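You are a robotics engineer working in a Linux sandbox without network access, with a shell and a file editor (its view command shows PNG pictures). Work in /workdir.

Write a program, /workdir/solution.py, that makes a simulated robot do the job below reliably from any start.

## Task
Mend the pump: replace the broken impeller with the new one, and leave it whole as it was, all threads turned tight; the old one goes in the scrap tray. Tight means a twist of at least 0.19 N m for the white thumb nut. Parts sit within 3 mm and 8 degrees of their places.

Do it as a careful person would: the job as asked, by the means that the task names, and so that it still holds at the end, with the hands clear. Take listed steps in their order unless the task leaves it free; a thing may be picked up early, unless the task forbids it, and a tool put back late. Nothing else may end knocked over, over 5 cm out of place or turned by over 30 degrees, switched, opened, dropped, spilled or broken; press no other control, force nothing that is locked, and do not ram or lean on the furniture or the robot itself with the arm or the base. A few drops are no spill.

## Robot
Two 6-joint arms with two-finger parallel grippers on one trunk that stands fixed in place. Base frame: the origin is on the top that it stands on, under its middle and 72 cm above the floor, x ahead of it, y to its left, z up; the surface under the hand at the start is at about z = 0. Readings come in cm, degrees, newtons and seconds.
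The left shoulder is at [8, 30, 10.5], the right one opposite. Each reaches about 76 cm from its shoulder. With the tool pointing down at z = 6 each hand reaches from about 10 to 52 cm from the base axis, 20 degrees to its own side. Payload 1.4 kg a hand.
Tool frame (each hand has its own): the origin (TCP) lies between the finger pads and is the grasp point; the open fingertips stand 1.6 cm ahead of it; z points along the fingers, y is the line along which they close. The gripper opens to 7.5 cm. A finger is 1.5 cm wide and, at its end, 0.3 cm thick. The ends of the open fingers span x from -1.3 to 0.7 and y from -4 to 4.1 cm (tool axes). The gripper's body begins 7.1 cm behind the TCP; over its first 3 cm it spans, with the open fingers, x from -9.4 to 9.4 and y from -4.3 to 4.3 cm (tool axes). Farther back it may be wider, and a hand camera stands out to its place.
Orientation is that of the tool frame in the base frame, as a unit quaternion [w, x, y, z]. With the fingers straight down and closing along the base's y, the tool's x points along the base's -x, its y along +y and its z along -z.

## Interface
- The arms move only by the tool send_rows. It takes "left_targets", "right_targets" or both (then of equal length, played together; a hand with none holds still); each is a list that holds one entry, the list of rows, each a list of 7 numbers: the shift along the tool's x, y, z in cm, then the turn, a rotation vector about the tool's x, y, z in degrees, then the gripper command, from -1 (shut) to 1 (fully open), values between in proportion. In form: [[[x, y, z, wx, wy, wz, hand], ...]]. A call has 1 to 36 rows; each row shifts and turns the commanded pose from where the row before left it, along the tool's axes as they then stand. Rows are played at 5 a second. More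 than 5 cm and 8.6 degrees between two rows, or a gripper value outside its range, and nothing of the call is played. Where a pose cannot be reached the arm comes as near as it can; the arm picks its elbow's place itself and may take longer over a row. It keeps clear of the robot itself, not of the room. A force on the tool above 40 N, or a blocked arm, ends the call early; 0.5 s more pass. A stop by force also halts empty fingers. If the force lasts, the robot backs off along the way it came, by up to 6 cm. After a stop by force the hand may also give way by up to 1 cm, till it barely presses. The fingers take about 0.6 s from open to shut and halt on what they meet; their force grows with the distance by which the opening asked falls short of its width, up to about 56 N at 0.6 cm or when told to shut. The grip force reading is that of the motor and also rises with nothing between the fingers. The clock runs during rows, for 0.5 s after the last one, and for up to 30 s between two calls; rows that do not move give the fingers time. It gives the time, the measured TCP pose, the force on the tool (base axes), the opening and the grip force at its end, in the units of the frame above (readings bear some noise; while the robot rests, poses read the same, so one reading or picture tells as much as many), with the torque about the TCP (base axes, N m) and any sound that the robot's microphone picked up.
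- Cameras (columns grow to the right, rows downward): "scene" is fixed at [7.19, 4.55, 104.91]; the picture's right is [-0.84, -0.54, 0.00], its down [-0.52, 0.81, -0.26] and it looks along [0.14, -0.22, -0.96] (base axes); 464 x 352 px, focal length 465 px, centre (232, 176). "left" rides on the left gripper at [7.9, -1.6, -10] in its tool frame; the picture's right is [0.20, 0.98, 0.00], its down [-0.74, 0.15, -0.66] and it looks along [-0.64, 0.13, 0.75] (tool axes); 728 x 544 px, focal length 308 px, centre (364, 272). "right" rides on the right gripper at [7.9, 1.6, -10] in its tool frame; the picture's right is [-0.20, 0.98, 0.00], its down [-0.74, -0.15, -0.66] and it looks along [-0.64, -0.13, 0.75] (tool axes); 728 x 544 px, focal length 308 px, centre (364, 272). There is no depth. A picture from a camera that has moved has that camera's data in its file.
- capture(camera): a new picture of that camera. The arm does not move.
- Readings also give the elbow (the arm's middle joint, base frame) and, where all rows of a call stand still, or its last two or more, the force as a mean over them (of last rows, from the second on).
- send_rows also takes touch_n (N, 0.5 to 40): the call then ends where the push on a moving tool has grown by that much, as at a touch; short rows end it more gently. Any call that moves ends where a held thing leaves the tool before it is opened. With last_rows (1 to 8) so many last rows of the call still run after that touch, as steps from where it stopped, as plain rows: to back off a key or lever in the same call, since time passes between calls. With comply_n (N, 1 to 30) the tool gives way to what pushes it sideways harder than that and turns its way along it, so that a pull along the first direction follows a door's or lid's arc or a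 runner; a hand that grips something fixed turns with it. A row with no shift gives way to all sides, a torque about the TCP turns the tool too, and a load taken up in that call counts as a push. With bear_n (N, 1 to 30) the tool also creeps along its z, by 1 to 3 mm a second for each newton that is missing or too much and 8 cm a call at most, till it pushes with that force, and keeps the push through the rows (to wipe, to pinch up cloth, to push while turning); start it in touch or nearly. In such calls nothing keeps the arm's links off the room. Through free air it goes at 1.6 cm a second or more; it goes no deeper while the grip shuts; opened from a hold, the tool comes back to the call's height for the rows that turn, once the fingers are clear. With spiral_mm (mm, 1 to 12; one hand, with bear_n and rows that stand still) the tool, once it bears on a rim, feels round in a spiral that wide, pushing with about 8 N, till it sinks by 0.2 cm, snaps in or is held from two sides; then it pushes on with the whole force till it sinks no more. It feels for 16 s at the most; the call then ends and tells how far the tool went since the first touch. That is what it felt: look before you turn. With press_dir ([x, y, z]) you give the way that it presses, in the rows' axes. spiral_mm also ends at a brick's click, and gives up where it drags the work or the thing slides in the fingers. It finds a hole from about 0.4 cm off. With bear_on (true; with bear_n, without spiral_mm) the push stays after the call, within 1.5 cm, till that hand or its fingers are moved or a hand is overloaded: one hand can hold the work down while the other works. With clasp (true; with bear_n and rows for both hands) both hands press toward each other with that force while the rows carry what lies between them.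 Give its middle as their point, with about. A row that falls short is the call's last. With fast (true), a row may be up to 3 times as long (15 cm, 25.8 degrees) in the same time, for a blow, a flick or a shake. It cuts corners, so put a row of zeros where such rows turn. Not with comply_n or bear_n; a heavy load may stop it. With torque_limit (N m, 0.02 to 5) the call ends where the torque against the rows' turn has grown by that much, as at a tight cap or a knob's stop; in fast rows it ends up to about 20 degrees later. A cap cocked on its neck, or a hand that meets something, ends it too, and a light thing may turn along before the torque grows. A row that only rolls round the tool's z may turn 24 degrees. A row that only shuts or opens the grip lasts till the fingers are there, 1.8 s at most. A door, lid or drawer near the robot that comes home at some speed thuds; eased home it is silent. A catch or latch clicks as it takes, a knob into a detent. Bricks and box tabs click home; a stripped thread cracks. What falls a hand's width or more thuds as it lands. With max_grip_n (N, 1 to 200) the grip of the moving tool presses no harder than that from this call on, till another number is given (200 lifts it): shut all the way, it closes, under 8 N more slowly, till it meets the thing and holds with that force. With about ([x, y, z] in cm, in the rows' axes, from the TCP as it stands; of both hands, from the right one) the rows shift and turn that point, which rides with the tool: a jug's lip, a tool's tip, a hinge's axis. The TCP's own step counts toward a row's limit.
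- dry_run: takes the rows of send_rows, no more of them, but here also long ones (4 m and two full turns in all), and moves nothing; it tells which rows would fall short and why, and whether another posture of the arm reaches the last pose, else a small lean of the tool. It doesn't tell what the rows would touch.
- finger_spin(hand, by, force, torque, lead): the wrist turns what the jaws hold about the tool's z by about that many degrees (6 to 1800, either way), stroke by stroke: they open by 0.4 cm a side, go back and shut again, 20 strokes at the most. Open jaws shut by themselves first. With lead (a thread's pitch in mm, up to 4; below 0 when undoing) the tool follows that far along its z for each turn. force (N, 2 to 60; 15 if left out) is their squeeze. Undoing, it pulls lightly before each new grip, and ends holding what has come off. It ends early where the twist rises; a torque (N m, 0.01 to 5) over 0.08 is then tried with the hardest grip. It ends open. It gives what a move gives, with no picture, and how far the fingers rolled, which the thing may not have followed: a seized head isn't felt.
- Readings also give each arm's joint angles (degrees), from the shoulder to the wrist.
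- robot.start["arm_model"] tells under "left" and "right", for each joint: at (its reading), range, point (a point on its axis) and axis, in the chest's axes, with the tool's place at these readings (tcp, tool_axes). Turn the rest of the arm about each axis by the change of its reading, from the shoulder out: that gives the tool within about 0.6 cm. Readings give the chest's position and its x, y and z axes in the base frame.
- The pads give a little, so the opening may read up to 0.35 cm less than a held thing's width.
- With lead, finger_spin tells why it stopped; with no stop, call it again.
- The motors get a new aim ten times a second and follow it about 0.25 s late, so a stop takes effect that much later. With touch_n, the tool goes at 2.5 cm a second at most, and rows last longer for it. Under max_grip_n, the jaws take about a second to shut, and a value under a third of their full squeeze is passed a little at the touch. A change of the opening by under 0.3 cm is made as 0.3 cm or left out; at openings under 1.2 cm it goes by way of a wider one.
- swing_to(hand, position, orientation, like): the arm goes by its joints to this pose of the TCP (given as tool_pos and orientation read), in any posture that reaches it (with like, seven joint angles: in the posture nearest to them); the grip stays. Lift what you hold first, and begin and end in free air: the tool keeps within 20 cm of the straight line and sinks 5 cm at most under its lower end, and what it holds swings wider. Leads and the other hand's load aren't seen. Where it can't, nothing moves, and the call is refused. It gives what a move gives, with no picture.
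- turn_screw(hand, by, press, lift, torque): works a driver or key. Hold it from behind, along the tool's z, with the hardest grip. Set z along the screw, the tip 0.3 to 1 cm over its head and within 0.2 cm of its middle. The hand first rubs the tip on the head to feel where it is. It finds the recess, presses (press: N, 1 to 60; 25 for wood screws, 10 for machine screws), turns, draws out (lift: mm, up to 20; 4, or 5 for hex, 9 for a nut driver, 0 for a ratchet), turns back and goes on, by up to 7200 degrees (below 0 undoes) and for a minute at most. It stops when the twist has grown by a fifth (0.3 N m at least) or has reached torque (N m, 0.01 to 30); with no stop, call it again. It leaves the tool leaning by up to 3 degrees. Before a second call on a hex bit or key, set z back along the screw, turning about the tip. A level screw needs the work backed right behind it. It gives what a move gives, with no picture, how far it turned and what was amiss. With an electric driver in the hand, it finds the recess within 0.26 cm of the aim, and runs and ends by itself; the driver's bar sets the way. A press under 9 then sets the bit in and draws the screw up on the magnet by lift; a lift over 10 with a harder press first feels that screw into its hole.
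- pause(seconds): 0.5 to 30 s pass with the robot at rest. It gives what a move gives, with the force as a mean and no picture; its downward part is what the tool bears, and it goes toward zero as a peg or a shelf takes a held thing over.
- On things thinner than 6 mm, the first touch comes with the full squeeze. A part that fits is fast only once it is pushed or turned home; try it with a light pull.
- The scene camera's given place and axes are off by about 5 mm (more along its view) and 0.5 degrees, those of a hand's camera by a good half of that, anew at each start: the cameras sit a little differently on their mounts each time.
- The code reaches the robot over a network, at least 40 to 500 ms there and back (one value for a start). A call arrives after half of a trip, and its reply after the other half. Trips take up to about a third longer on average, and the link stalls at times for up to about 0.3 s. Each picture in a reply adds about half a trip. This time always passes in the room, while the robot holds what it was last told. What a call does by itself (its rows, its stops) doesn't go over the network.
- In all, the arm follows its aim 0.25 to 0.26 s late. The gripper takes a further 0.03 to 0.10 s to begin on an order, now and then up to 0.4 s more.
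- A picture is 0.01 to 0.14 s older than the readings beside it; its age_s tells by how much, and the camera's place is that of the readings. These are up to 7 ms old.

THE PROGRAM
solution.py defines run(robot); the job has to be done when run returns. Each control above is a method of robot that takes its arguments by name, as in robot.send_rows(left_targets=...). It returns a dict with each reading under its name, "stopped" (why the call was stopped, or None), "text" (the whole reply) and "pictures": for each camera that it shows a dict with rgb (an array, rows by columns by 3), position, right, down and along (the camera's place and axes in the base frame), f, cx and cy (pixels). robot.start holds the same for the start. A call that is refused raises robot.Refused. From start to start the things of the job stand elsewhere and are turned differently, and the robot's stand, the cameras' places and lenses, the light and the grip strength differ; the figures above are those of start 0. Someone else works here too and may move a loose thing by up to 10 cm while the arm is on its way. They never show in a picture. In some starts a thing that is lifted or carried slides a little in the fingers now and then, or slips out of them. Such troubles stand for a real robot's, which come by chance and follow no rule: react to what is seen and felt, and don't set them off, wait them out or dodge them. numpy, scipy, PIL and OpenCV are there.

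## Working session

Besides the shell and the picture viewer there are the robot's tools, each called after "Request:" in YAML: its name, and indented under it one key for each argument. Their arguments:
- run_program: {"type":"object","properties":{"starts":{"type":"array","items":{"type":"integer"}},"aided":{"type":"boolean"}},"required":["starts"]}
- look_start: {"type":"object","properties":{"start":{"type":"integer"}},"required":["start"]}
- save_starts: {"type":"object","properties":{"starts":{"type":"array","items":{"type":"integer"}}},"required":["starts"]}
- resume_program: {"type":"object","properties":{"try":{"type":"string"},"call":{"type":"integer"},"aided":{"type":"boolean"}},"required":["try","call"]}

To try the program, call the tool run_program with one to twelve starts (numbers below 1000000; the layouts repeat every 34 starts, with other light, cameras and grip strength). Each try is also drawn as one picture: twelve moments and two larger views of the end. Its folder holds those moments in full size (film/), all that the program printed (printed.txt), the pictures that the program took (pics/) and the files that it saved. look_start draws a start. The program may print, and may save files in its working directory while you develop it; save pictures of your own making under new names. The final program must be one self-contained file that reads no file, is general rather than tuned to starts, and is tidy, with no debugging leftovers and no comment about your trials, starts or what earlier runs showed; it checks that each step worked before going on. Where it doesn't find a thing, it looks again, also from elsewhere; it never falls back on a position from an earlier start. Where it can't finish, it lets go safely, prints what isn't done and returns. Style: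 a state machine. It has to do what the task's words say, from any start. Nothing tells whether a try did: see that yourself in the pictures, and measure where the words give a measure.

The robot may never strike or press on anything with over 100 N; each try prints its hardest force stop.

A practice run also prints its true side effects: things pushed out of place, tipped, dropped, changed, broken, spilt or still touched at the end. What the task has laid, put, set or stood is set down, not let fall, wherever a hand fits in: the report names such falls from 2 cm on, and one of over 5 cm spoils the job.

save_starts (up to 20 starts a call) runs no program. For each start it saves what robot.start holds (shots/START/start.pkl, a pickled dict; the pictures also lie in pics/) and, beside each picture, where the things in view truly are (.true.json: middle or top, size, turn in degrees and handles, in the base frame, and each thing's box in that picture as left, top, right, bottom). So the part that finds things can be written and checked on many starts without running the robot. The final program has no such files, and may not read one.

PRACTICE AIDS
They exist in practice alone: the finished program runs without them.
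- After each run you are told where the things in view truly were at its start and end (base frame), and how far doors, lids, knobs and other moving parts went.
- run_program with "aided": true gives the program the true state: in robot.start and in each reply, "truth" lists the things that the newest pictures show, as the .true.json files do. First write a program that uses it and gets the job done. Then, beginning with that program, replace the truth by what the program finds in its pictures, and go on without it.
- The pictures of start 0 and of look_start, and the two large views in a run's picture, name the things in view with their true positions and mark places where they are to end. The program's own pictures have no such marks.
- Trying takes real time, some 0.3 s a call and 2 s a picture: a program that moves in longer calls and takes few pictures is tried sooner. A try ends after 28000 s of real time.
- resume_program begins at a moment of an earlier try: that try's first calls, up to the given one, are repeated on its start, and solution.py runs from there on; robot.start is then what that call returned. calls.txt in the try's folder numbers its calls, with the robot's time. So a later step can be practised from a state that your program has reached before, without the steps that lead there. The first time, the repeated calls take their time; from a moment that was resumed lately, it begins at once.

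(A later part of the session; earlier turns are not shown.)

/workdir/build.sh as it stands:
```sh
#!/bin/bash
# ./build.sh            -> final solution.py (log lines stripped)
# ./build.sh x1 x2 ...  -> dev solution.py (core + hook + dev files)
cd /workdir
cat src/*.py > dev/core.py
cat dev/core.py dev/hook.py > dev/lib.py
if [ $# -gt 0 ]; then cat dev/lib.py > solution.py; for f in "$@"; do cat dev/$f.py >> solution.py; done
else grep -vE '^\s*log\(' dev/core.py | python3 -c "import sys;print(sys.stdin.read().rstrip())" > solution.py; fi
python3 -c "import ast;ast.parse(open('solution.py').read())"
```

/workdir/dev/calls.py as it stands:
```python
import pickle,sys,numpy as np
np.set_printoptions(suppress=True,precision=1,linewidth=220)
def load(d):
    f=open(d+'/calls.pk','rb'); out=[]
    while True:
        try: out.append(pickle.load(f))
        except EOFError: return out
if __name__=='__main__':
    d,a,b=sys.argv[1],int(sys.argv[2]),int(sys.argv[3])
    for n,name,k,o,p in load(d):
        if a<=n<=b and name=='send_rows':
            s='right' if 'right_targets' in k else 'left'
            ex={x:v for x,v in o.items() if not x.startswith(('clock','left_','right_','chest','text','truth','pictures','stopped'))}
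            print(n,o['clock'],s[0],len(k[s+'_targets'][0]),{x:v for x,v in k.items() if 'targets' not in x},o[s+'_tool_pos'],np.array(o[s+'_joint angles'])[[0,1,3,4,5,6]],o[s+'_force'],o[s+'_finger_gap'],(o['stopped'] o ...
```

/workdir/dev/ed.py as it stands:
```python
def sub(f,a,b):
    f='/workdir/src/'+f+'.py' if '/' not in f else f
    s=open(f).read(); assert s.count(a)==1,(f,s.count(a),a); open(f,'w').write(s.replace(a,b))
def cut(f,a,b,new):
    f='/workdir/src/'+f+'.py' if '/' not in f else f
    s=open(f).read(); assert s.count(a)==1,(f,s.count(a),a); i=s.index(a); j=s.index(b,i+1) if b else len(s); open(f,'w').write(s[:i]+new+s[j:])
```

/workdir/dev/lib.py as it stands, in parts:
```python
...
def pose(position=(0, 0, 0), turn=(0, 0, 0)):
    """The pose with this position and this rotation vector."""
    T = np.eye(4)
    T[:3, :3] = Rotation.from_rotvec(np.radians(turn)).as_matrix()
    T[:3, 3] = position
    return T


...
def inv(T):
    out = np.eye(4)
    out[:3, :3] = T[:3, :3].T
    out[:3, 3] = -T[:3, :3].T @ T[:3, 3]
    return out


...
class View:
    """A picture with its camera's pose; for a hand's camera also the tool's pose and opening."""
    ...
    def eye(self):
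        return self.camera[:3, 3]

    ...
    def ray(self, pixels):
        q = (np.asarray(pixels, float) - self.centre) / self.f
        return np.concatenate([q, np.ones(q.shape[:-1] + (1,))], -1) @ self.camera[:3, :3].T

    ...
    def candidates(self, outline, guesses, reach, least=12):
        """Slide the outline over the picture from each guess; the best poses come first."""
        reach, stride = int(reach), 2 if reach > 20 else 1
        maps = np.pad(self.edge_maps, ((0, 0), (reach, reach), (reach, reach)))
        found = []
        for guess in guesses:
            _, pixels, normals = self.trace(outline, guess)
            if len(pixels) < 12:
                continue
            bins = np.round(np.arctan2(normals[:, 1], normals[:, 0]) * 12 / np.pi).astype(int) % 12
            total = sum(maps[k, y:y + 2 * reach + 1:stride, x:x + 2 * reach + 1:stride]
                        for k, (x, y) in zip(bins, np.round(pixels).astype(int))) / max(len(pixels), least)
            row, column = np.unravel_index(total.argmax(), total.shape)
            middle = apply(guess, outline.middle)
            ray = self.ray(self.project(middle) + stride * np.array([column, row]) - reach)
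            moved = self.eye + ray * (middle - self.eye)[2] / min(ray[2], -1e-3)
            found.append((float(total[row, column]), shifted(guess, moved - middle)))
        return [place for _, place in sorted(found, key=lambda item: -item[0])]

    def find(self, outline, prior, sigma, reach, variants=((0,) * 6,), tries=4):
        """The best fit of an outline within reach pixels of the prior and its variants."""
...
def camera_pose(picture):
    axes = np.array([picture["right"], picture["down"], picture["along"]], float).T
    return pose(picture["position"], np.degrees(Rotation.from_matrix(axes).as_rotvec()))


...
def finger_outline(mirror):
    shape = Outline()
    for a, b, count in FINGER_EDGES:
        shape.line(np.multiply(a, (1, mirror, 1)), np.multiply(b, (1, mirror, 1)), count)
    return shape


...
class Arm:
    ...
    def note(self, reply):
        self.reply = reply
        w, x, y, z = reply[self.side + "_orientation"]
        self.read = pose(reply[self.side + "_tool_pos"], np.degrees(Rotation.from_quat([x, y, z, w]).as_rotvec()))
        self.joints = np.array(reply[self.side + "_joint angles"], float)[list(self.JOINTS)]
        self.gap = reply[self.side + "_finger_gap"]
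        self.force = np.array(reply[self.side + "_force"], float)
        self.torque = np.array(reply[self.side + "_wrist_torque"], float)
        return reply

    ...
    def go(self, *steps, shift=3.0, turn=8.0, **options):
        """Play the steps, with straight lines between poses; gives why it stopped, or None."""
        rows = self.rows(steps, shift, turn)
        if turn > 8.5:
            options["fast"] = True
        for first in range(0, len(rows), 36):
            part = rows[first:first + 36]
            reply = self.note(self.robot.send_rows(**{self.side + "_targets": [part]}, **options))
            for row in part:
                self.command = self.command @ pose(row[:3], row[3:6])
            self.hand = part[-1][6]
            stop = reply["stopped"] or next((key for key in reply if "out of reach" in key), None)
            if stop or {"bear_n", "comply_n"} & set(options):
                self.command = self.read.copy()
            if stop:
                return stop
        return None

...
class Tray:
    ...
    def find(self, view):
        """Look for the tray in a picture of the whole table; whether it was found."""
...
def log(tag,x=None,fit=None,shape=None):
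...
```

View /tmp/m.png

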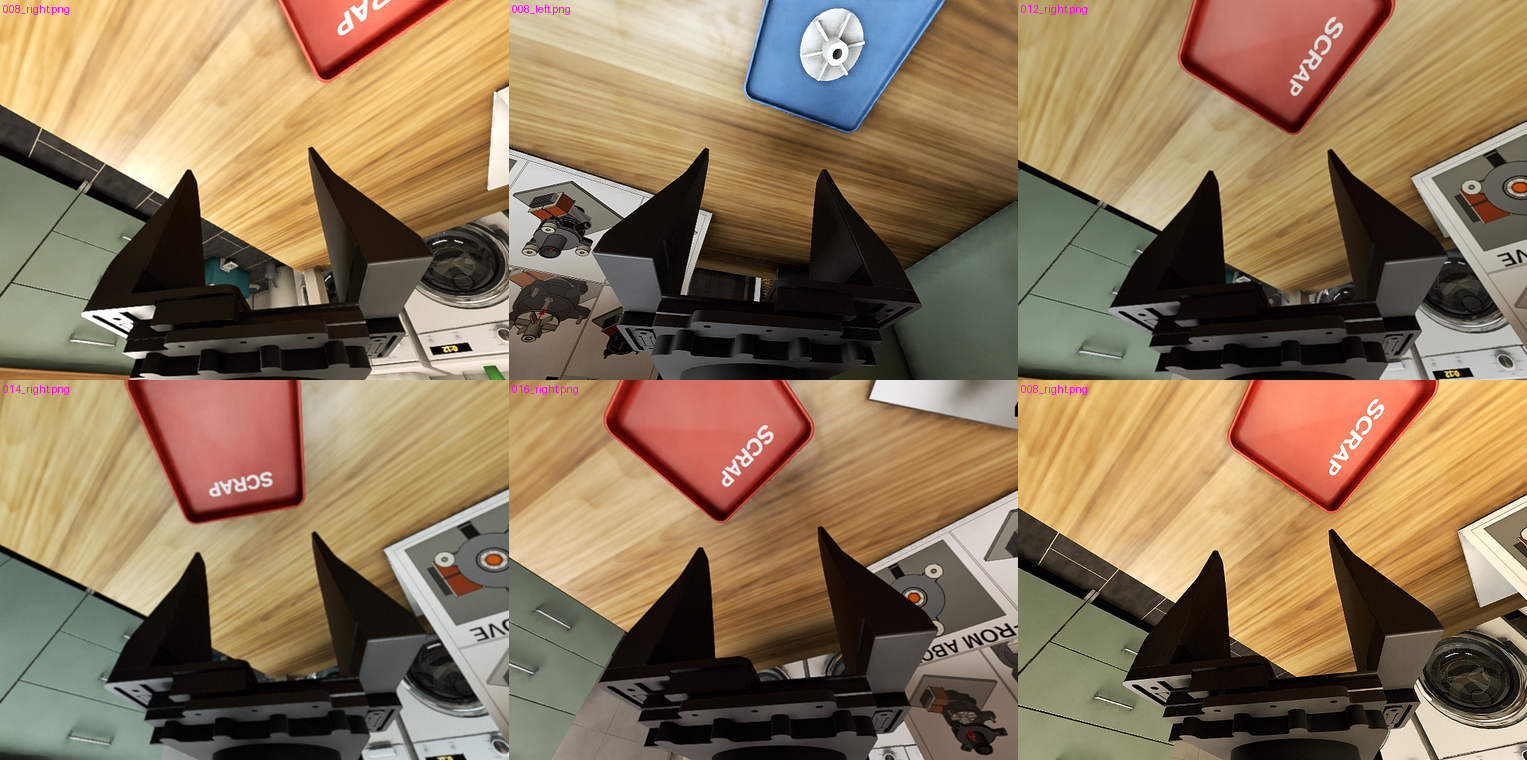

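```bash
cd /workdir; python3 - <<'E'
import sys; sys.path.insert(0,'dev')
from ed import *
sub('b_vision',"""            moved = self.eye + ray * (middle - self.eye)[2] / min(ray[2], -1e-3)
""","""            moved = self.eye + ray * abs((middle - self.eye)[2]) / max(abs(ray[2]), 1e-3)
""")
E
./build.sh xa; cat dev/t16.py dev/t10.py | head -60; cat runs/020_start345/pics/008_right.json | head -c 900; cat > dev/t24.py <<'E'
from lib import *
import glob,json,sys
from calls import load
from PIL import Image
def pic(p):
    j=json.load(open(p[:-4]+'.json')); return j
for d in sorted(glob.glob('runs/020_*')):
    C=load(d); cnt={}
    caps=[(n,k['camera'],o,p) for n,name,k,o,p in C if name=='capture']
    L=[int(l.split()[0][1:]) for l in open(d+'/log.txt') if ' fingers (' in l]
    files=sorted(glob.glob(d+'/pics/*.png'))[3:]
    for (n,cam,o,p),f in zip(caps,files):
        if n not in L or cnt.get(cam,0)>=3: continue
        cnt[cam]=cnt.get(cam,0)+1
        assert cam in f,(f,cam)
        P=dict(p[cam],rgb=np.array(Image.open(f).convert('RGB')))
        st=__import__('pickle').load(open(d+'/state_000_survey.pk','rb')) if 0 else None
        last=[oo for nn,name,k,oo,pp in C if nn<n and name=='send_rows'][-1]
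        w,x,y,z=last[cam+'_orientation']; read=pose(last[cam+'_tool_pos'],np.degrees(Rotation.from_quat([x,y,z,w]).as_rotvec()))
        given=inv(read)@camera_pose(P); view=View(P,given)
        steps = [(*(given[:3, 2] * dd), 0, 0, 0) for dd in np.arange(-0.9, 1, 0.3)]
        fit = view.find(finger_outline(1 if cam=='right' else -1), np.eye(4), (0.5, 0.5, 0.5, 0.01, 0.01, 0.01), 19, steps)
        print(d[-3:],n,cam,round(fit.score,2),round(fit.support,2),fit.place[:3,3])
E
cd dev; ln -sfn ../runs runs 2>/dev/null; cd ..; python3 dev/t24.py
```

```text
from t10 import *
class R: Refused=type("Refused",(Exception,),{})
def mk(i):
    r=R(); r.start=pickle.load(open(f'shots/{i}/start.pkl','rb')); return r
if __name__=='__main__':
  a=Arm(mk(0),'left'); print(a.limits.T)
  for i in (0,3,7,18,11,2):
    a=Arm(mk(i),'left'); v,T=shot(i); print(i,a.joints,'leaf',T['pump leaflet'][:2,3],'blue',T['blue spares tray'][:2,3]); print(a.chain(a.joints)[2].round(1).tolist(),a.read[:3,3])
  for r,z in ((16,2),(22,2),(22,13.5),(30,2),(30,13.5),(40,2),(40,13)):
    j=a.solve(gripping(6+r,30,z,0)); print(r,z,j,a.margin(gripping(6+r,30,z,0)),a.chain(j)[2][:,[0,2]].round(1).tolist())
  for i in range(34):
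    v,T=shot(i); a=Arm(mk(i),'left'); L=T['pump leaflet'][:2,3]; B=T['blue spares tray'][:2,3];P=T['drain pump body'][:2,3];S=T['scrap tray'][:2,3]
    print(i,'L',L,'B',B,'P',P,'S',S,'mean',(L+B+P+S)/4,a.read[:3,3].round(0),a.joints[:4].round(0))
from pfit import *
import pickle,json
def shot(i):
    s=pickle.load(open(f'shots/{i}/start.pkl','rb')); T={t['name']:t for c in ('left','right','scene') for t in json.load(open(f'shots/{i}/pics/000_{c}.true.json'))['things'] if 'centre' in t}
    return View(s['pictures']['scene']),{n:upright(*t['centre'][:2],0,t['yaw']) for n,t in T.items()}
if __name__=='__main__':
  S=[shot(i) for i in (2,8,17,26,3,30,0,11,7)]
  def leaf(x0,x1,z0,z1,w):
    s=Outline(10.).line('bottom',(x0,-w,z0),(x0,w,z0),60).line('top',(x1,-w,z1),(x1,w,z1),40)
    for y in (-w,w): s.line('side',(x0,y,z0),(x1,y,z1),40)
    return s
  it=[(v,T['pump leaflet']@upright(0,0,0,90)@upright(-9.65,0,0)) for v,T in S]
  ims=[draw(v,[(leaf(0,14,0.2,26.5,21),T)],2)[:520,:900] for v,T in it[:4]]
  save('/tmp/m.png',np.vstack([np.hstack(ims[:2]),np.hstack(ims[2:])]))
{"position": [20.77, -36.75, 25.06], "right": [0.6672, 0.7449, -0.0053], "down": [0.564, -0.5004, 0.6569], "along": [0.4866, -0.4413, -0.7539], "f": 308.5, "cx": 364.0, "cy": 272.0, "age_s": 0.035}340 9 right 0.96 0.83 [-0.1 -0.2  0.1]
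340 19 left 0.96 0.86 [ 0.2 -0.1  0.1]
341 9 right 0.87 0.7 [-0.1 -0.1 -0.1]
341 19 left 0.94 0.79 [-0.2  0.2  0.3]
341 22 left 0.93 0.81 [-0.1  0.2  0.3]
341 25 left 0.93 0.79 [-0.2  0.1  0.3]
342 6 left 0.91 0.78 [-0.1  0.2  0.4]
342 9 left 0.88 0.76 [-0.1  0.2  0.4]
342 12 left 0.95 0.83 [-0.1  0.2  0.4]
343 6 right 0.94 0.79 [ 0.   0.2 -0.1]
343 16 left 0.99 0.86 [-0.2 -0.2  0. ]
345 6 right 0.83 0.69 [ 0.1 -0.3 -0. ]
345 9 right 0.77 0.68 [ 0.1 -0.4 -0. ]
345 12 right 0.9 0.69 [ 0.1 -0.3 -0.2]
346 9 right 0.93 0.79 [ 0.3  0.1 -0.2]
346 12 right 0.97 0.85 [ 0.3  0.1 -0.2]
346 15 right 0.96 0.84 [ 0.2  0.1 -0.2]
346 79 left 0.96 0.81 [ 0.1 -0.1 -0. ]
347 9 right 0.98 0.86 [-0.  -0.2  0.2]
347 12 right 0.97 0.82 [-0.  -0.2  0.2]
347 15 right 0.96 0.86 [-0.  -0.3  0.2]
348 10 left 0.96 0.79 [ 0.3 -0.1 -0.1]
348 13 left 0.93 0.79 [ 0.3 -0.1 -0.1]
348 16 left 0.97 0.83 [ 0.3 -0.2 -0.2]
349 6 right 0.76 0.65 [-0.3 -0.1  0.5]
349 16 left 0.96 0.79 [-0.   0.2  0.1]
349 19 left 0.95 0.8 [0.  0.2 0.1]
349 22 left 0.89 0.72 [0.  0.2 0. ]
351 11 right 0.93 0.76 [-0.5 -0.1  0.2]
351 14 right 0.95 0.77 [-0.5 -0.1  0.2]
351 17 right 0.96 0.81 [-0.5 -0.1  0.3]
```

```bash
cd /workdir; grep -h -B2 -A1 'tray share' runs/020_start34{0,6,8}/log.txt | cut -c1-170 | head -50; echo; grep -h 'drawn\|shut' runs/020_start34{0,3,6,8}/log.txt | cut -c1-330 | grep -i 'cap\|pop'
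```

```text
  #181 see load 0.47 n=68 (22.96 -37.47 2.91 | -0.1 -0.2 -39.3) | bro[23.0,-37.0,4.4]y-36t1 tray[22.7,-38.0,1.3]y-75t0
  #181   firm (0.39, 0.62, array([-0.01,  0.01, -0.17, -0.68,  0.45,  0.  ]))
  #181 tray share (70, np.float64(0.71))
scrap_old_impeller: the scrap tray is not where it was
--
  #218 see load 0.65 n=69 (23.98 -38.04 2.91 | -0.4 -0.1 -49.2) | bro[24.0,-37.5,4.6]y-45t1 tray[22.7,-38.0,1.3]y-75t0
  #218   firm (0.49, 0.52, array([ 0.  , -0.04, -0.08,  0.77,  0.06,  0.  ]))
  #218 tray share (70, np.float64(0.7))
scrap_old_impeller: the scrap tray is not where it was
--
  #254 see load 0.72 n=68 (23.84 -38.13 2.83 | -0.5 0.4 -39.4) | bro[23.7,-37.4,4.4]y-37t1 tray[22.7,-38.0,1.3]y-75t0
  #254   firm (0.49, 0.52, array([-0.05, -0.06, -0.05, -0.82,  0.39, -0.  ]))
  #254 tray share (70, np.float64(0.7))
scrap_old_impeller: the scrap tray is not where it was
--
  #285 see load 0.61 n=69 (23.88 -36.92 2.98 | -0.5 0.2 -25.8) | bro[23.7,-36.4,4.5]y-25t1 tray[22.7,-38.0,1.3]y-75t0
  #285   firm (0.43, 0.51, array([ 0.07,  0.07, -0.16,  0.07, -0.38,  0.  ]))
  #285 tray share (70, np.float64(0.73))
scrap_old_impeller: the scrap tray is not where it was
--
  #322 see load 0.43 n=70 (23.72 -38.01 2.89 | -0.2 -0.0 -19.2) | bro[23.6,-37.3,4.2]y-18t1 tray[22.7,-38.0,1.3]y-75t0
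  #322   firm (0.32, 0.46, array([ 0.18,  0.12, -0.29, -0.33,  0.49,  0.  ]))
  #322 tray share (69, np.float64(0.74))
scrap_old_impeller: the scrap tray is not where it was
--
  #354 see load 0.55 n=67 (24.10 -38.37 2.76 | -0.1 -0.2 -9.0) | bro[23.9,-37.8,4.4]y-7t1 tray[22.7,-38.0,1.3]y-75t0
  #354   firm (0.43, 0.48, array([ 0.01, -0.02, -0.05,  0.79, -0.69,  0.  ]))
  #354 tray share (69, np.float64(0.72))
scrap_old_impeller: the scrap tray is not where it was
--
  #385 see load 0.46 n=68 (24.26 -38.16 2.81 | -0.3 -0.1 2.0) | bro[24.2,-37.5,4.2]y3t1 tray[22.7,-38.0,1.3]y-75t0
  #385   firm (0.32, 0.48, array([ 0.29,  0.06, -0.31,  0.68, -1.03,  0.  ]))
  #385 tray share (70, np.float64(0.8))
  #387 t=929.5 touch (24.07 -38.22 2.14 | -0.3 0.2 15.8) lag=[0. 0. 0.] F=[-2.4  0.8  3.5] Tz=0.02 gap=1.63 stopped in row 11 (right hand): the force on the tool changed 
--
  #253 see load 0.61 n=69 (23.67 -30.54 2.77 | -0.4 -0.2 -50.6) | bro[23.1,-29.9,4.4]y-52t1 tray[22.8,-29.8,1.3]y-96t0
  #253   firm (0.46, 0.56, array([-0.05, -0.01, -0.09, -0.8 , -0.17, -0.  ]))
  #253 tray share (68, np.float64(0.65))
scrap_old_impeller: the scrap tray is not where it was
--
  #279 see load 0.69 n=68 (23.76 -30.66 2.89 | -0.8 0.2 -49.9) | bro[23.6,-30.1,4.9]y-52t1 tray[22.8,-29.8,1.3]y-96t0
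  #279   firm (0.53, 0.55, array([ 0.03, -0.01,  0.02,  0.83, -0.92,  0.  ]))
  #279 tray share (66, np.float64(0.71))
scrap_old_impeller: the scrap tray is not where it was
--
  #305 see load 0.75 n=68 (23.94 -30.61 2.78 | -0.6 -0.1 -49.2) | bro[23.8,-30.1,4.9]y-53t1 tray[22.8,-29.8,1.3]y-96t0
  #305   firm (0.57, 0.6, array([ 0.02,  0.03,  0.07,  0.64, -0.72, -0.  ]))
  #305 tray share (66, np.float64(0.73))
scrap_old_impeller: the scrap tray is not where it was
--

  #142 t=422.2 shut (22.18 -16.49 9.07 | -0.2 -0.0 40.2) lag=[-0.04  0.09  0.08] F=[ 0.9 -2.6  1.5] Tz=0.07 gap=3.31   | body[21.7,-16.1,5.2]y-35t0 cover[22.3,-15.2,10.0]y-35t0 cap[21.7,-16.1,10.3]y-35t0 bro[21.7,-16.1,8.0]y-35t0
  #143 t=424.6 drawn (22.35 -16.52 10.38 | 0.3 0.1 39.6) lag=[-0.15  0.04  0.01] F=[-1.6 -1.1 -2.4] Tz=-0.07 gap=3.31   | body[21.7,-16.1,5.2]y-35t0 cover[22.4,-15.2,11.3]y-35t0 cap[21.7,-16.1,10.3]y-35t0 bro[21.7,-16.1,8.0]y-35t0
  #159 t=452.1 shut (22.05 -16.61 9.92 | -0.2 -0.0 40.4) lag=[ 0.19  0.15 -0.01] F=[-0.6 -2.4  2.4] Tz=0.05 gap=1.54   | body[21.7,-16.1,5.2]y-35t0 cap[21.7,-16.1,10.3]y-35t0 bro[21.7,-16.1,8.0]y-35t0
  #160 t=454.3 drawn (22.31 -16.51 11.00 | 0.2 -0.5 40.1) lag=[-0.23 -0.04  0.09] F=[ 0.1  0.7 -1.9] Tz=0.01 gap=1.54  {'heard': 'pop'} | body[21.7,-16.1,5.2]y-35t0 cap[21.9,-16.0,11.4]y-35t1 bro[21.7,-16.1,8.0]y-35t0
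  #138 t=424.8 shut (25.49 -7.07 9.24 | 0.2 0.3 50.1) lag=[-0.14  0.23  0.02] F=[1.6 0.8 2.6] Tz=0.07 gap=3.41   | body[26.5,-6.8,5.2]y-99t0 cover[27.5,-7.1,10.0]y-99t0 cap[26.5,-6.8,10.3]y-99t0
  #139 t=427.0 drawn (25.68 -7.09 10.21 | 0.4 0.4 49.8) lag=[-0.23  0.01  0.19] F=[-0.6  0.6 -2.1] Tz=-0.06 gap=3.41   | body[26.5,-6.8,5.2]y-99t0 cover[27.7,-7.1,11.0]y-99t0 cap[26.5,-6.8,10.3]y-99t0
  #155 t=454.5 shut (25.48 -7.08 9.92 | -0.1 0.2 50.0) lag=[ 0.31  0.14 -0.21] F=[-1.9 -2.1  0.2] Tz=0.03 gap=1.6   | body[26.5,-6.8,5.2]y-99t0 cap[26.5,-6.8,10.3]y-99t0 bro[26.5,-6.9,8.0]y-99t0
  #156 t=456.9 drawn (25.01 -7.52 10.31 | -1.2 0.9 50.1) lag=[0.46 0.56 0.74] F=[ -2.2  -2.4 -19.2] Tz=0.03 gap=1.6   | body[25.9,-7.4,5.4]y-98t1 cap[26.0,-7.4,10.5]y-98t2 bro[26.0,-7.4,8.2]y-98t1
  #169 t=473.6 shut (24.74 -7.66 9.76 | -0.3 -0.1 49.9) lag=[ 0.21  0.19 -0.18] F=[1.9 1.5 3.3] Tz=0.03 gap=1.6   | body[25.8,-7.4,5.2]y-98t0 cap[25.8,-7.4,10.3]y-98t0 bro[25.8,-7.4,8.0]y-98t0
  #170 t=476.2 drawn (24.30 -7.96 10.26 | -1.0 1.1 50.0) lag=[0.42 0.47 0.82] F=[  0.6  -0.2 -20.3] Tz=-0.05 gap=1.6   | body[25.2,-7.8,5.5]y-97t1 cap[25.2,-7.8,10.6]y-98t1 bro[25.2,-7.8,8.3]y-96t1
  #182 t=491.6 shut (23.86 -8.13 9.81 | -0.1 0.1 50.6) lag=[ 0.44  0.15 -0.02] F=[-3.4 -3.3  0.1] Tz=0.02 gap=1.6   | body[24.9,-7.9,5.2]y-96t0 cap[24.9,-7.9,10.3]y-98t0 bro[24.9,-8.0,8.0]y-96t0
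  #183 t=494.0 drawn (23.46 -8.58 10.27 | -1.0 1.0 50.6) lag=[0.48 0.49 0.76] F=[ -1.6  -2.3 -19.9] Tz=0.03 gap=1.6   | body[24.4,-8.4,5.4]y-96t1 cap[24.5,-8.4,10.6]y-98t1 bro[24.4,-8.4,8.3]y-96t1
  #195 t=509.2 shut (23.24 -8.82 9.80 | 0.1 -0.1 51.1) lag=[ 0.12  0.36 -0.11] F=[0.4 1.3 1.6] Tz=-0.04 gap=1.6   | body[24.2,-8.5,5.2]y-95t0 cap[24.2,-8.5,10.3]y-97t0 bro[24.2,-8.6,8.0]y-95t0
  #196 t=511.6 drawn (22.82 -9.28 10.33 | -0.9 1.0 51.0) lag=[0.45 0.54 0.66] F=[ -1.7  -2.2 -20.1] Tz=-0.03 gap=1.6   | body[23.7,-9.0,5.5]y-94t1 cap[23.7,-9.1,10.6]y-97t1 bro[23.7,-9.1,8.4]y-94t1
  #211 t=531.4 shut (22.29 -9.57 9.79 | -0.2 -0.2 50.9) lag=[ 0.17  0.27 -0.05] F=[1.8 1.7 2.9] Tz=0.03 gap=1.6   | body[23.4,-9.3,5.2]y-93t0 cap[23.4,-9.3,10.3]y-96t0 bro[23.4,-9.3,8.0]y-93t0
  #212 t=533.8 drawn (21.84 -9.86 10.27 | -1.1 1.0 51.3) lag=[0.47 0.39 0.74] F=[ -0.2  -0.2 -19.4] Tz=-0.02 gap=1.58   | body[22.8,-9.6,5.5]y-92t1 cap[22.9,-9.6,10.6]y-96t1 bro[22.9,-9.7,8.3]y-92t1
  #224 t=549.1 shut (21.52 -9.98 9.82 | -0.1 -0.1 52.2) lag=[ 0.13  0.21 -0.06] F=[-1.1 -3.1 -1. ] Tz=0.09 gap=1.6   | body[22.5,-9.8,5.2]y-91t0 cap[22.5,-9.8,10.3]y-95t0 bro[22.6,-9.8,8.0]y-91t0
  #225 t=551.4 drawn (21.00 -10.49 10.30 | -1.1 1.1 52.1) lag=[0.45 0.59 0.7 ] F=[ -0.1   1.  -19.9] Tz=0.04 gap=1.58   | body[21.9,-10.3,5.4]y-90t1 cap[22.0,-10.3,10.6]y-95t2 bro[22.0,-10.3,8.3]y-90t1
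  #237 t=566.9 shut (20.67 -10.67 9.79 | 0.0 -0.1 52.9) lag=[ 0.16  0.3  -0.07] F=[-0.9 -2.5  0.2] Tz=0.04 gap=1.6   | body[21.7,-10.4,5.2]y-90t0 cap[21.7,-10.4,10.3]y-94t0 bro[21.7,-10.4,8.0]y-89t0
  #238 t=569.3 drawn (20.21 -11.10 10.26 | -1.0 1.1 53.0) lag=[0.43 0.55 0.74] F=[  0.5   0.1 -20.6] Tz=0.02 gap=1.58   | body[21.1,-10.9,5.4]y-88t1 cap[21.2,-10.9,10.6]y-94t2 bro[21.2,-10.9,8.3]y-88t1
  #214 t=556.0 shut (21.33 -4.65 9.36 | 0.2 0.0 59.2) lag=[ 0.12  0.29 -0.13] F=[0.9 0.6 3.9] Tz=0.03 gap=3.35   | body[20.2,-4.3,5.2]y-52t0 cover[21.0,-3.6,10.0]y-52t0 cap[20.2,-4.3,10.3]y-52t0
  #215 t=558.4 drawn (21.51 -4.88 10.30 | 0.2 0.1 58.9) lag=[-0.18  0.19  0.12] F=[-0.8 -1.3 -2.3] Tz=-0.07 gap=3.35   | body[20.2,-4.3,5.2]y-52t0 cover[21.0,-3.7,10.9]y-52t0 cap[20.2,-4.3,10.3]y-52t0
  #231 t=586.6 shut (21.28 -4.88 9.98 | 0.5 -0.1 59.2) lag=[ 0.12  0.35 -0.01] F=[-0.1 -0.7  5.3] Tz=0.03 gap=1.54   | body[20.2,-4.3,5.2]y-52t0 cap[20.2,-4.3,10.3]y-51t0 bro[20.2,-4.3,8.0]y-52t0
  #232 t=588.8 drawn (21.28 -4.96 10.83 | 0.3 -0.2 59.2) lag=[0.   0.09 0.24] F=[-0.5  0.7 -2.6] Tz=-0.03 gap=1.54  {'heard': 'pop'} | body[20.1,-4.3,5.2]y-51t0 cap[20.1,-4.4,11.1]y-51t0 bro[20.1,-4.4,8.0]y-51t0
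  #162 t=499.5 shut (23.06 19.15 9.27 | 0.0 -0.0 -32.8) lag=[ 0.07  0.05 -0.15] F=[-3.7  2.2  0.3] Tz=0.11 gap=3.37   | body[24.1,19.5,5.2]y-26t0 cover[24.7,20.5,10.0]y-27t0 cap[24.1,19.5,10.3]y-26t0
  #163 t=502.2 drawn (23.04 19.11 10.35 | -0.3 -0.3 -32.8) lag=[-0.06  0.15  0.04] F=[ 0.   0.6 -2.8] Tz=-0.01 gap=3.37   | body[24.1,19.5,5.2]y-26t0 cover[24.7,20.5,11.1]y-27t0 cap[24.1,19.5,10.3]y-26t0
  #179 t=535.8 shut (22.87 19.24 9.91 | 0.2 -0.2 -32.8) lag=[-0.06  0.1  -0.04] F=[-1.6  1.3  0.7] Tz=-0.02 gap=1.56   | body[24.1,19.5,5.2]y-26t0 cap[24.1,19.5,10.3]y-26t0 bro[24.1,19.5,8.0]y-26t0
  #180 t=538.3 drawn (22.30 19.60 10.37 | 1.1 1.4 -32.6) lag=[ 0.56 -0.38  0.68] F=[ -3.1   1.8 -21.1] Tz=-0.05 gap=1.56   | body[23.3,20.0,5.5]y-25t3 cap[23.5,19.9,10.7]y-25t2 bro[23.4,19.9,8.4]y-25t3
  #193 t=559.4 shut (21.75 19.81 10.07 | 0.3 -0.1 -32.8) lag=[-0.05 -0.05  0.03] F=[2.5 0.7 2.1] Tz=-0.07 gap=1.56   | body[23.0,20.0,5.2]y-25t0 cap[23.0,20.0,10.3]y-24t0 bro[23.1,20.0,8.0]y-25t0
  #194 t=561.7 drawn (21.31 20.05 10.52 | 0.9 1.2 -32.6) lag=[ 0.42 -0.31  0.55] F=[ -1.    0.7 -20.2] Tz=-0.02 gap=1.56   | body[22.3,20.4,5.5]y-24t2 cap[22.5,20.3,10.6]y-23t2 bro[22.5,20.3,8.3]y-24t2
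  #208 t=584.6 shut (20.80 20.31 9.93 | 0.0 -0.2 -32.8) lag=[-0.03 -0.01  0.06] F=[-0.1  0.1  1.1] Tz=0.04 gap=1.54   | body[22.1,20.4,5.2]y-23t0 cap[22.1,20.4,10.3]y-21t0 bro[22.2,20.4,8.0]y-24t0
  #209 t=587.1 drawn (20.28 20.59 10.50 | 0.8 1.5 -32.9) lag=[ 0.53 -0.38  0.54] F=[ -1.6   1.5 -19.9] Tz=0.04 gap=1.54   | body[21.2,20.9,5.6]y-22t3 cap[21.5,20.7,10.8]y-20t3 bro[21.4,20.8,8.5]y-22t3
  #223 t=610.0 shut (19.66 20.75 9.97 | 0.3 -0.1 -33.5) lag=[ 0.02  0.08 -0.03] F=[2.3 0.4 1.4] Tz=-0.02 gap=1.54   | body[21.0,20.9,5.2]y-21t0 cap[21.0,20.9,10.3]y-19t0 bro[21.0,20.9,8.0]y-21t0
  #224 t=612.5 drawn (19.22 21.12 10.45 | 0.9 1.4 -33.2) lag=[ 0.44 -0.41  0.59] F=[ -2.2   0.6 -19.8] Tz=-0.02 gap=1.54   | body[20.2,21.3,5.6]y-21t3 cap[20.4,21.2,10.7]y-18t2 bro[20.4,21.3,8.4]y-21t3
  #238 t=635.6 shut (18.63 21.33 9.90 | -0.1 0.2 -34.1) lag=[-0.06 -0.04  0.14] F=[ 1.4 -0.6 -0.6] Tz=0.05 gap=1.54   | body[20.0,21.4,5.2]y-21t0 cap[20.0,21.4,10.3]y-18t0 bro[20.0,21.4,8.0]y-22t0
  #239 t=637.9 drawn (18.15 21.62 10.44 | 1.0 1.6 -34.1) lag=[ 0.49 -0.36  0.61] F=[ -1.6   2.1 -21.1] Tz=-0.03 gap=1.54   | body[19.2,21.9,5.6]y-21t3 cap[19.4,21.7,10.7]y-18t2 bro[19.4,21.8,8.4]y-22t3
  #253 t=660.8 shut (17.60 21.83 9.93 | 0.2 -0.0 -34.7) lag=[-0.06 -0.05 -0.07] F=[0.6 0.4 2.5] Tz=0.01 gap=1.54   | body[19.0,22.0,5.2]y-20t0 cap[19.0,22.0,10.3]y-17t0 bro[19.0,22.0,8.0]y-21t0
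  #254 t=663.3 drawn (17.88 21.67 10.93 | -0.1 -0.7 -34.7) lag=[-0.32  0.11  0.07] F=[-0.1  0.5 -2. ] Tz=-0.01 gap=1.54  {'heard': 'pop'} | body[18.9,22.0,5.2]y-19t0 cap[19.2,21.8,11.3]y-17t1 bro[18.9,22.0,8.0]y-20t0
```

```bash
cd /workdir; python3 dev/calls.py runs/020_start340 386 400 | cut -c1-330; echo; python3 dev/calls.py runs/020_start341 108 128 | cut -c1-330; tail -32 runs/020_start341/log.txt | head -14| cut -c1-200; grep berth runs/020_start34[01]/log.txt
```

```text
386 926.7 r 3 {} [23.62, -37.52, 5.17] [-24.9 -18.8 136.   52.4  78.1 -40.6] [-0.7, -0.1, 1.9] 1.63  {"right joints allow a turn about the tool's z of": [180.0, -80.0]}
387 929.5 r 17 {'touch_n': 6} [23.75, -37.59, 3.97] [-25.  -17.6 138.   49.2  78.1 -40.6] [-2.4, 0.8, 3.5] 1.63 stopped in row 11 (right hand): the force on the tool change {"right joints allow a turn about the tool's z of": [180.0, -80.0]}
388 932.3 r 8 {} [23.9, -37.64, 6.55] [-24.9 -19.3 133.1  55.2  78.1 -40.8] [0.6, -0.2, -2.2] 3.23  {"right joints allow a turn about the tool's z of": [180.0, -80.0]}
390 933.5 r 1 {} [23.92, -37.64, 6.56] [-24.9 -19.2 133.1  55.2  78.1 -40.7] [0.0, 0.4, -1.8] 4.24  {"right joints allow a turn about the tool's z of": [180.0, -80.0]}
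391 938.6 r 29 {'fast': True} [15.03, -1.87, 10.84] [ 71.    6.3 100.5  74.5  73.1 -89.7] [0.4, -0.3, 2.5] 4.24  {'right hand out of reach, approached as far as the arm can': 'row 22 (row 22: the arm would meet the other arm; short by 1.3 cm and 2.0 degrees)', "right joints allow a turn about the tool's z of": [
392 939.6 r 1 {} [15.0, -1.89, 10.62] [ 71.    6.2 101.1  73.9  73.1 -89.9] [0.8, 0.6, -1.0] 5.74  {"right joints allow a turn about the tool's z of": [0.0, -20.0]}
393 940.8 r 3 {'touch_n': 20} [15.18, -1.69, 10.83] [ 70.9   6.2 100.5  74.   73.1 -90.5] [-0.2, -0.5, -0.6] 5.74  {"right joints allow a turn about the tool's z of": [0.0, -20.0]}
394 941.8 r 1 {} [15.21, -1.69, 10.85] [ 70.8   6.2 100.5  74.   73.1 -90.6] [1.0, 1.8, -0.2] 4.24  {"right joints allow a turn about the tool's z of": [0.0, -20.0]}
395 943.0 r 10 {'fast': True} [15.31, -1.53, 10.83] [ 70.3   6.3 100.4  74.   72.5 -91.7] [-1.4, -0.5, 0.6] 4.24  {'right hand out of reach, approached as far as the arm can': 'row 3 (row 3: the arm would meet the other arm; short by 1.7 cm and 2.0 degrees)', "right joints allow a turn about the tool's z of": [0.
396 944.0 r 1 {} [15.3, -1.52, 10.81] [ 70.4   6.4 100.4  74.   72.4 -91.8] [-1.1, -2.4, 0.5] 5.74  {"right joints allow a turn about the tool's z of": [0.0, -20.0]}
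397 945.1 r 3 {'touch_n': 20} [15.3, -1.52, 10.81] [ 70.4   6.4 100.4  74.   72.4 -91.9] [-1.4, -0.8, 0.1] 5.74  {"right joints allow a turn about the tool's z of": [0.0, -20.0]}
398 946.1 r 1 {} [15.21, -1.52, 10.81] [ 70.4   6.4 100.5  74.   72.4 -91.9] [-0.8, -0.2, 1.7] 4.24  {"right joints allow a turn about the tool's z of": [0.0, -20.0]}
399 947.4 r 10 {'fast': True} [15.21, -1.53, 10.8] [ 70.4   6.4 100.5  74.   72.4 -91.9] [0.1, 0.5, 1.9] 4.24  {'right hand out of reach, approached as far as the arm can': 'row 3 (row 3: the arm would meet the other arm; short by 1.5 cm and 2.0 degrees)', "right joints allow a turn about the tool's z of": [0.
400 948.3 r 1 {} [15.28, -1.54, 10.77] [ 70.4   6.4 100.5  74.   72.4 -92.1] [-1.1, -1.2, -0.2] 5.74  {"right joints allow a turn about the tool's z of": [0.0, -20.0]}

109 341.9 r 14 {'fast': True} [15.18, -3.85, 11.27] [ 69.    4.4 101.7  78.5  72.6 -96.3] [-2.8, -2.4, 1.1] 2.36  {"right joints allow a turn about the tool's z of": [230.0, -10.0]}
110 343.7 r 4 {} [15.17, -3.79, 11.37] [ 69.    4.8 101.1  79.3  72.6 -97. ] [-2.6, -6.7, -10.9] 2.36  {"right joints allow a turn about the tool's z of": [230.0, -10.0]}
111 344.8 r 1 {} [15.09, -3.81, 11.32] [ 69.2   4.6 101.4  79.1  72.6 -97.1] [0.8, 3.5, 3.3] 2.36  {"right joints allow a turn about the tool's z of": [230.0, -10.0]}
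112 350.8 r 23 {'fast': True} [15.1, -3.78, 11.3] [ 69.    4.1 102.   78.2  72.4 -96.4] [-2.3, -3.5, -0.2] 2.36  {"right joints allow a turn about the tool's z of": [230.0, -10.0]}
113 352.5 r 4 {} [15.11, -3.61, 11.67] [ 69.2   4.3 100.8  79.1  72.4 -97.2] [-1.2, -2.7, -0.9] 2.36  {"right joints allow a turn about the tool's z of": [230.0, -10.0]}
114 354.2 r 4 {} [15.2, -3.32, 12.09] [ 69.2   4.5  99.7  79.6  72.4 -97.2] [-0.8, -3.0, -1.8] 2.36  {"right joints allow a turn about the tool's z of": [230.0, -10.0]}
115 357.3 r 10 {'fast': True} [14.58, -3.39, 15.41] [69.9 -1.3 98.5 69.  87.   2.5] [-0.2, -1.3, -1.7] 2.36  {"right joints allow a turn about the tool's z of": [120.0, -130.0]}
116 361.2 r 17 {'fast': True} [24.37, 8.77, 9.08] [ 63.4  35.6  64.2  78.1 101.7  83.4] [1.2, 3.5, 2.7] 2.36  {'right hand out of reach, approached as far as the arm can': 'row 13 (row 13: the arm would meet the other arm; short by 2.2 cm and 0.0 degrees)', "right joints allow a turn about the tool's z of": [
117 363.1 r 5 {'touch_n': 20} [24.39, 8.68, 10.28] [ 63.4  35.9  61.1  81.1 101.7  83.3] [-1.3, -3.8, -1.4] 2.36  {"right joints allow a turn about the tool's z of": [30.0, -20.0], 'the right forearm leant on something, up to 5 N': ''}
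118 365.1 r 10 {'fast': True} [24.31, 8.15, 9.18] [ 63.3  35.1  64.9  79.  102.3  83.9] [1.3, 2.9, 3.0] 2.36  {'right hand out of reach, approached as far as the arm can': 'row 5 (row 5: the arm would meet the other arm; short by 0.4 cm and 0.0 degrees)', "right joints allow a turn about the tool's z of": [30
119 367.6 r 7 {'touch_n': 20} [24.4, 8.24, 11.04] [ 63.3  36.   59.2  83.7 102.3  83.8] [-2.8, -6.1, -2.9] 2.36  {"right joints allow a turn about the tool's z of": [30.0, -20.0], 'the right forearm leant on something, up to 5 N': ''}
120 369.6 r 10 {'fast': True} [24.32, 8.28, 9.23] [ 63.4  35.5  64.1  79.5 102.3  84. ] [1.9, 2.9, 1.5] 2.36  {'right hand out of reach, approached as far as the arm can': 'row 5 (row 5: the arm would meet the other arm; short by 0.4 cm and 0.0 degrees)', "right joints allow a turn about the tool's z of": [30
121 371.6 r 6 {'touch_n': 20} [24.5, 8.29, 10.66] [ 63.2  35.9  60.2  82.7 102.2  84. ] [-1.7, -2.5, -1.8] 2.36  {"right joints allow a turn about the tool's z of": [30.0, -20.0], 'the right forearm leant on something, up to 4 N': ''}
122 373.8 r 10 {'fast': True} [24.51, 8.39, 8.91] [ 63.3  34.7  66.1  77.2 102.2  84.1] [1.7, 3.1, 2.4] 2.36  {'right hand out of reach, approached as far as the arm can': 'row 6 (row 6: the arm would meet the other arm; short by 2.4 cm and 0.0 degrees)', "right joints allow a turn about the tool's z of": [30
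123 375.9 r 6 {'touch_n': 20} [24.57, 8.3, 10.79] [ 63.1  35.6  60.5  82.4 102.2  84. ] [-3.5, -4.3, -1.4] 2.36  {"right joints allow a turn about the tool's z of": [30.0, -20.0], 'the right forearm leant on something, up to 5 N': ''}
124 378.2 r 10 {'fast': True} [24.45, 8.15, 9.05] [ 63.2  35.2  65.   78.8 102.2  84.2] [1.8, 3.0, 3.7] 2.36  {'right hand out of reach, approached as far as the arm can': 'row 6 (row 6: the arm would meet the other arm; short by 2.3 cm and 0.0 degrees)', "right joints allow a turn about the tool's z of": [30
125 380.6 r 7 {'touch_n': 20} [24.42, 8.06, 11.0] [ 63.2  35.9  59.4  84.  102.2  84.2] [-2.4, -5.1, -2.5] 2.36  {"right joints allow a turn about the tool's z of": [30.0, -20.0], 'the right forearm leant on something, up to 5 N': ''}
126 382.6 r 10 {'fast': True} [24.26, 8.02, 9.22] [ 63.3  35.5  64.1  80.1 102.2  84.2] [2.0, 2.8, 2.6] 2.36  {'right hand out of reach, approached as far as the arm can': 'row 5 (row 5: the arm would meet the other arm; short by 0.4 cm and 0.0 degrees)', "right joints allow a turn about the tool's z of": [30
127 384.8 r 7 {'touch_n': 20} [24.4, 8.19, 11.11] [ 63.2  36.1  58.9  84.2 102.1  84.1] [2.2, 3.1, 1.4] 2.36  {"right joints allow a turn about the tool's z of": [30.0, -20.0], 'the right forearm leant on something, up to 4 N': ''}
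128 386.8 r 10 {'fast': True} [24.3, 8.3, 9.15] [ 63.4  35.2  64.8  78.9 102.1  84.2] [2.4, 3.5, 3.0] 2.36  {'right hand out of reach, approached as far as the arm can': 'row 5 (row 5: the arm would meet the other arm; short by 0.4 cm and 0.0 degrees)', "right joints allow a turn about the tool's z of": [30
  #104 t=330.6 stroke (15.48 -3.38 9.42 | -0.3 0.7 169.0) lag=[0.24 0.18 0.02] F=[-2.  -3.1  0.2] Tz=-0.06 gap=2.38   | nut[14.6,-2.4,9.8]y45t0
  #105 t=332.4 pull (15.59 -3.25 9.50 | -0.4 0.7 169.7) lag=[0.11 0.11 0.36] F=[-2.1 -0.7 -8.7] Tz=-0.05 gap=2.38   | nut[14.8,-2.2,9.8]y45t0
  #108 see pump 0.73 n=283 (19.19 -7.28 0.12 | 0.0 0.2 -80.7) | body[18.3,-6.3,5.2]y-79t0 cover[19.4,-6.1,10.0]y-79t0 cap[18.3,-6.3,10.3]y-79t0 bro[18.3,-6.3,8.0]y-79t0
  #109 t=341.9 stroke (15.77 -3.28 9.44 | -0.4 0.3 168.8) lag=[0.02 0.23 0.06] F=[-2.8 -2.4  1.1] Tz=-0.05 gap=2.36   | nut[14.8,-2.2,9.8]y-167t0
  #110 t=343.7 pull (15.75 -3.23 9.53 | -0.7 0.4 169.7) lag=[-0.01  0.24  0.35] F=[ -2.6  -6.7 -10.9] Tz=-0.06 gap=2.36   | nut[14.8,-2.2,9.8]y-167t0
  #112 t=350.8 stroke (15.68 -3.20 9.47 | 0.1 0.3 169.0) lag=[0.1  0.15 0.08] F=[-2.3 -3.5 -0.2] Tz=-0.05 gap=2.36   | nut[14.8,-2.2,9.9]y-21t0
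  #113 t=352.5 pull (15.70 -3.02 9.84 | 0.2 0.2 169.9) lag=[0.07 0.05 0.08] F=[-1.2 -2.7 -0.9] Tz=-0.03 gap=2.36   | nut[14.9,-2.0,10.2]y-20t0
  #114 t=354.2 pull (15.79 -2.72 10.27 | 0.8 -0.0 169.9) lag=[ 0.01 -0.26  0.1 ] F=[-0.8 -3.  -1.8] Tz=-0.03 gap=2.36   | nut[15.0,-1.6,10.7]y-20t1
take_off_nut: the right arm was stopped: right hand out of reach, approached as far as the arm can
== back_off #116 t=361.2
== put_in_order #117 t=363.1
put_in_order: the right arm was stopped: right hand out of reach, approached as far as the arm can
== back_off #118 t=365.1
== put_in_order #119 t=367.6
runs/020_start340/log.txt:  #35 berth [ 37.5 -26.5]
runs/020_start340/log.txt:  #35 berth [25.5 -2.5]
runs/020_start340/log.txt:  #35 berth [33. -7.]
runs/020_start340/log.txt:  #35 berth [ 39.  -14.5]
runs/020_start340/log.txt:  #35 berth [33.   0.5]
runs/020_start341/log.txt:  #47 berth [ 37.5 -14.5]
runs/020_start341/log.txt:  #47 berth [16.5  6.5]
runs/020_start341/log.txt:  #47 berth [24.  8.]
runs/020_start341/log.txt:  #47 berth [ 36.  -26.5]
runs/020_start341/log.txt:  #47 berth [12.  12.5]
```

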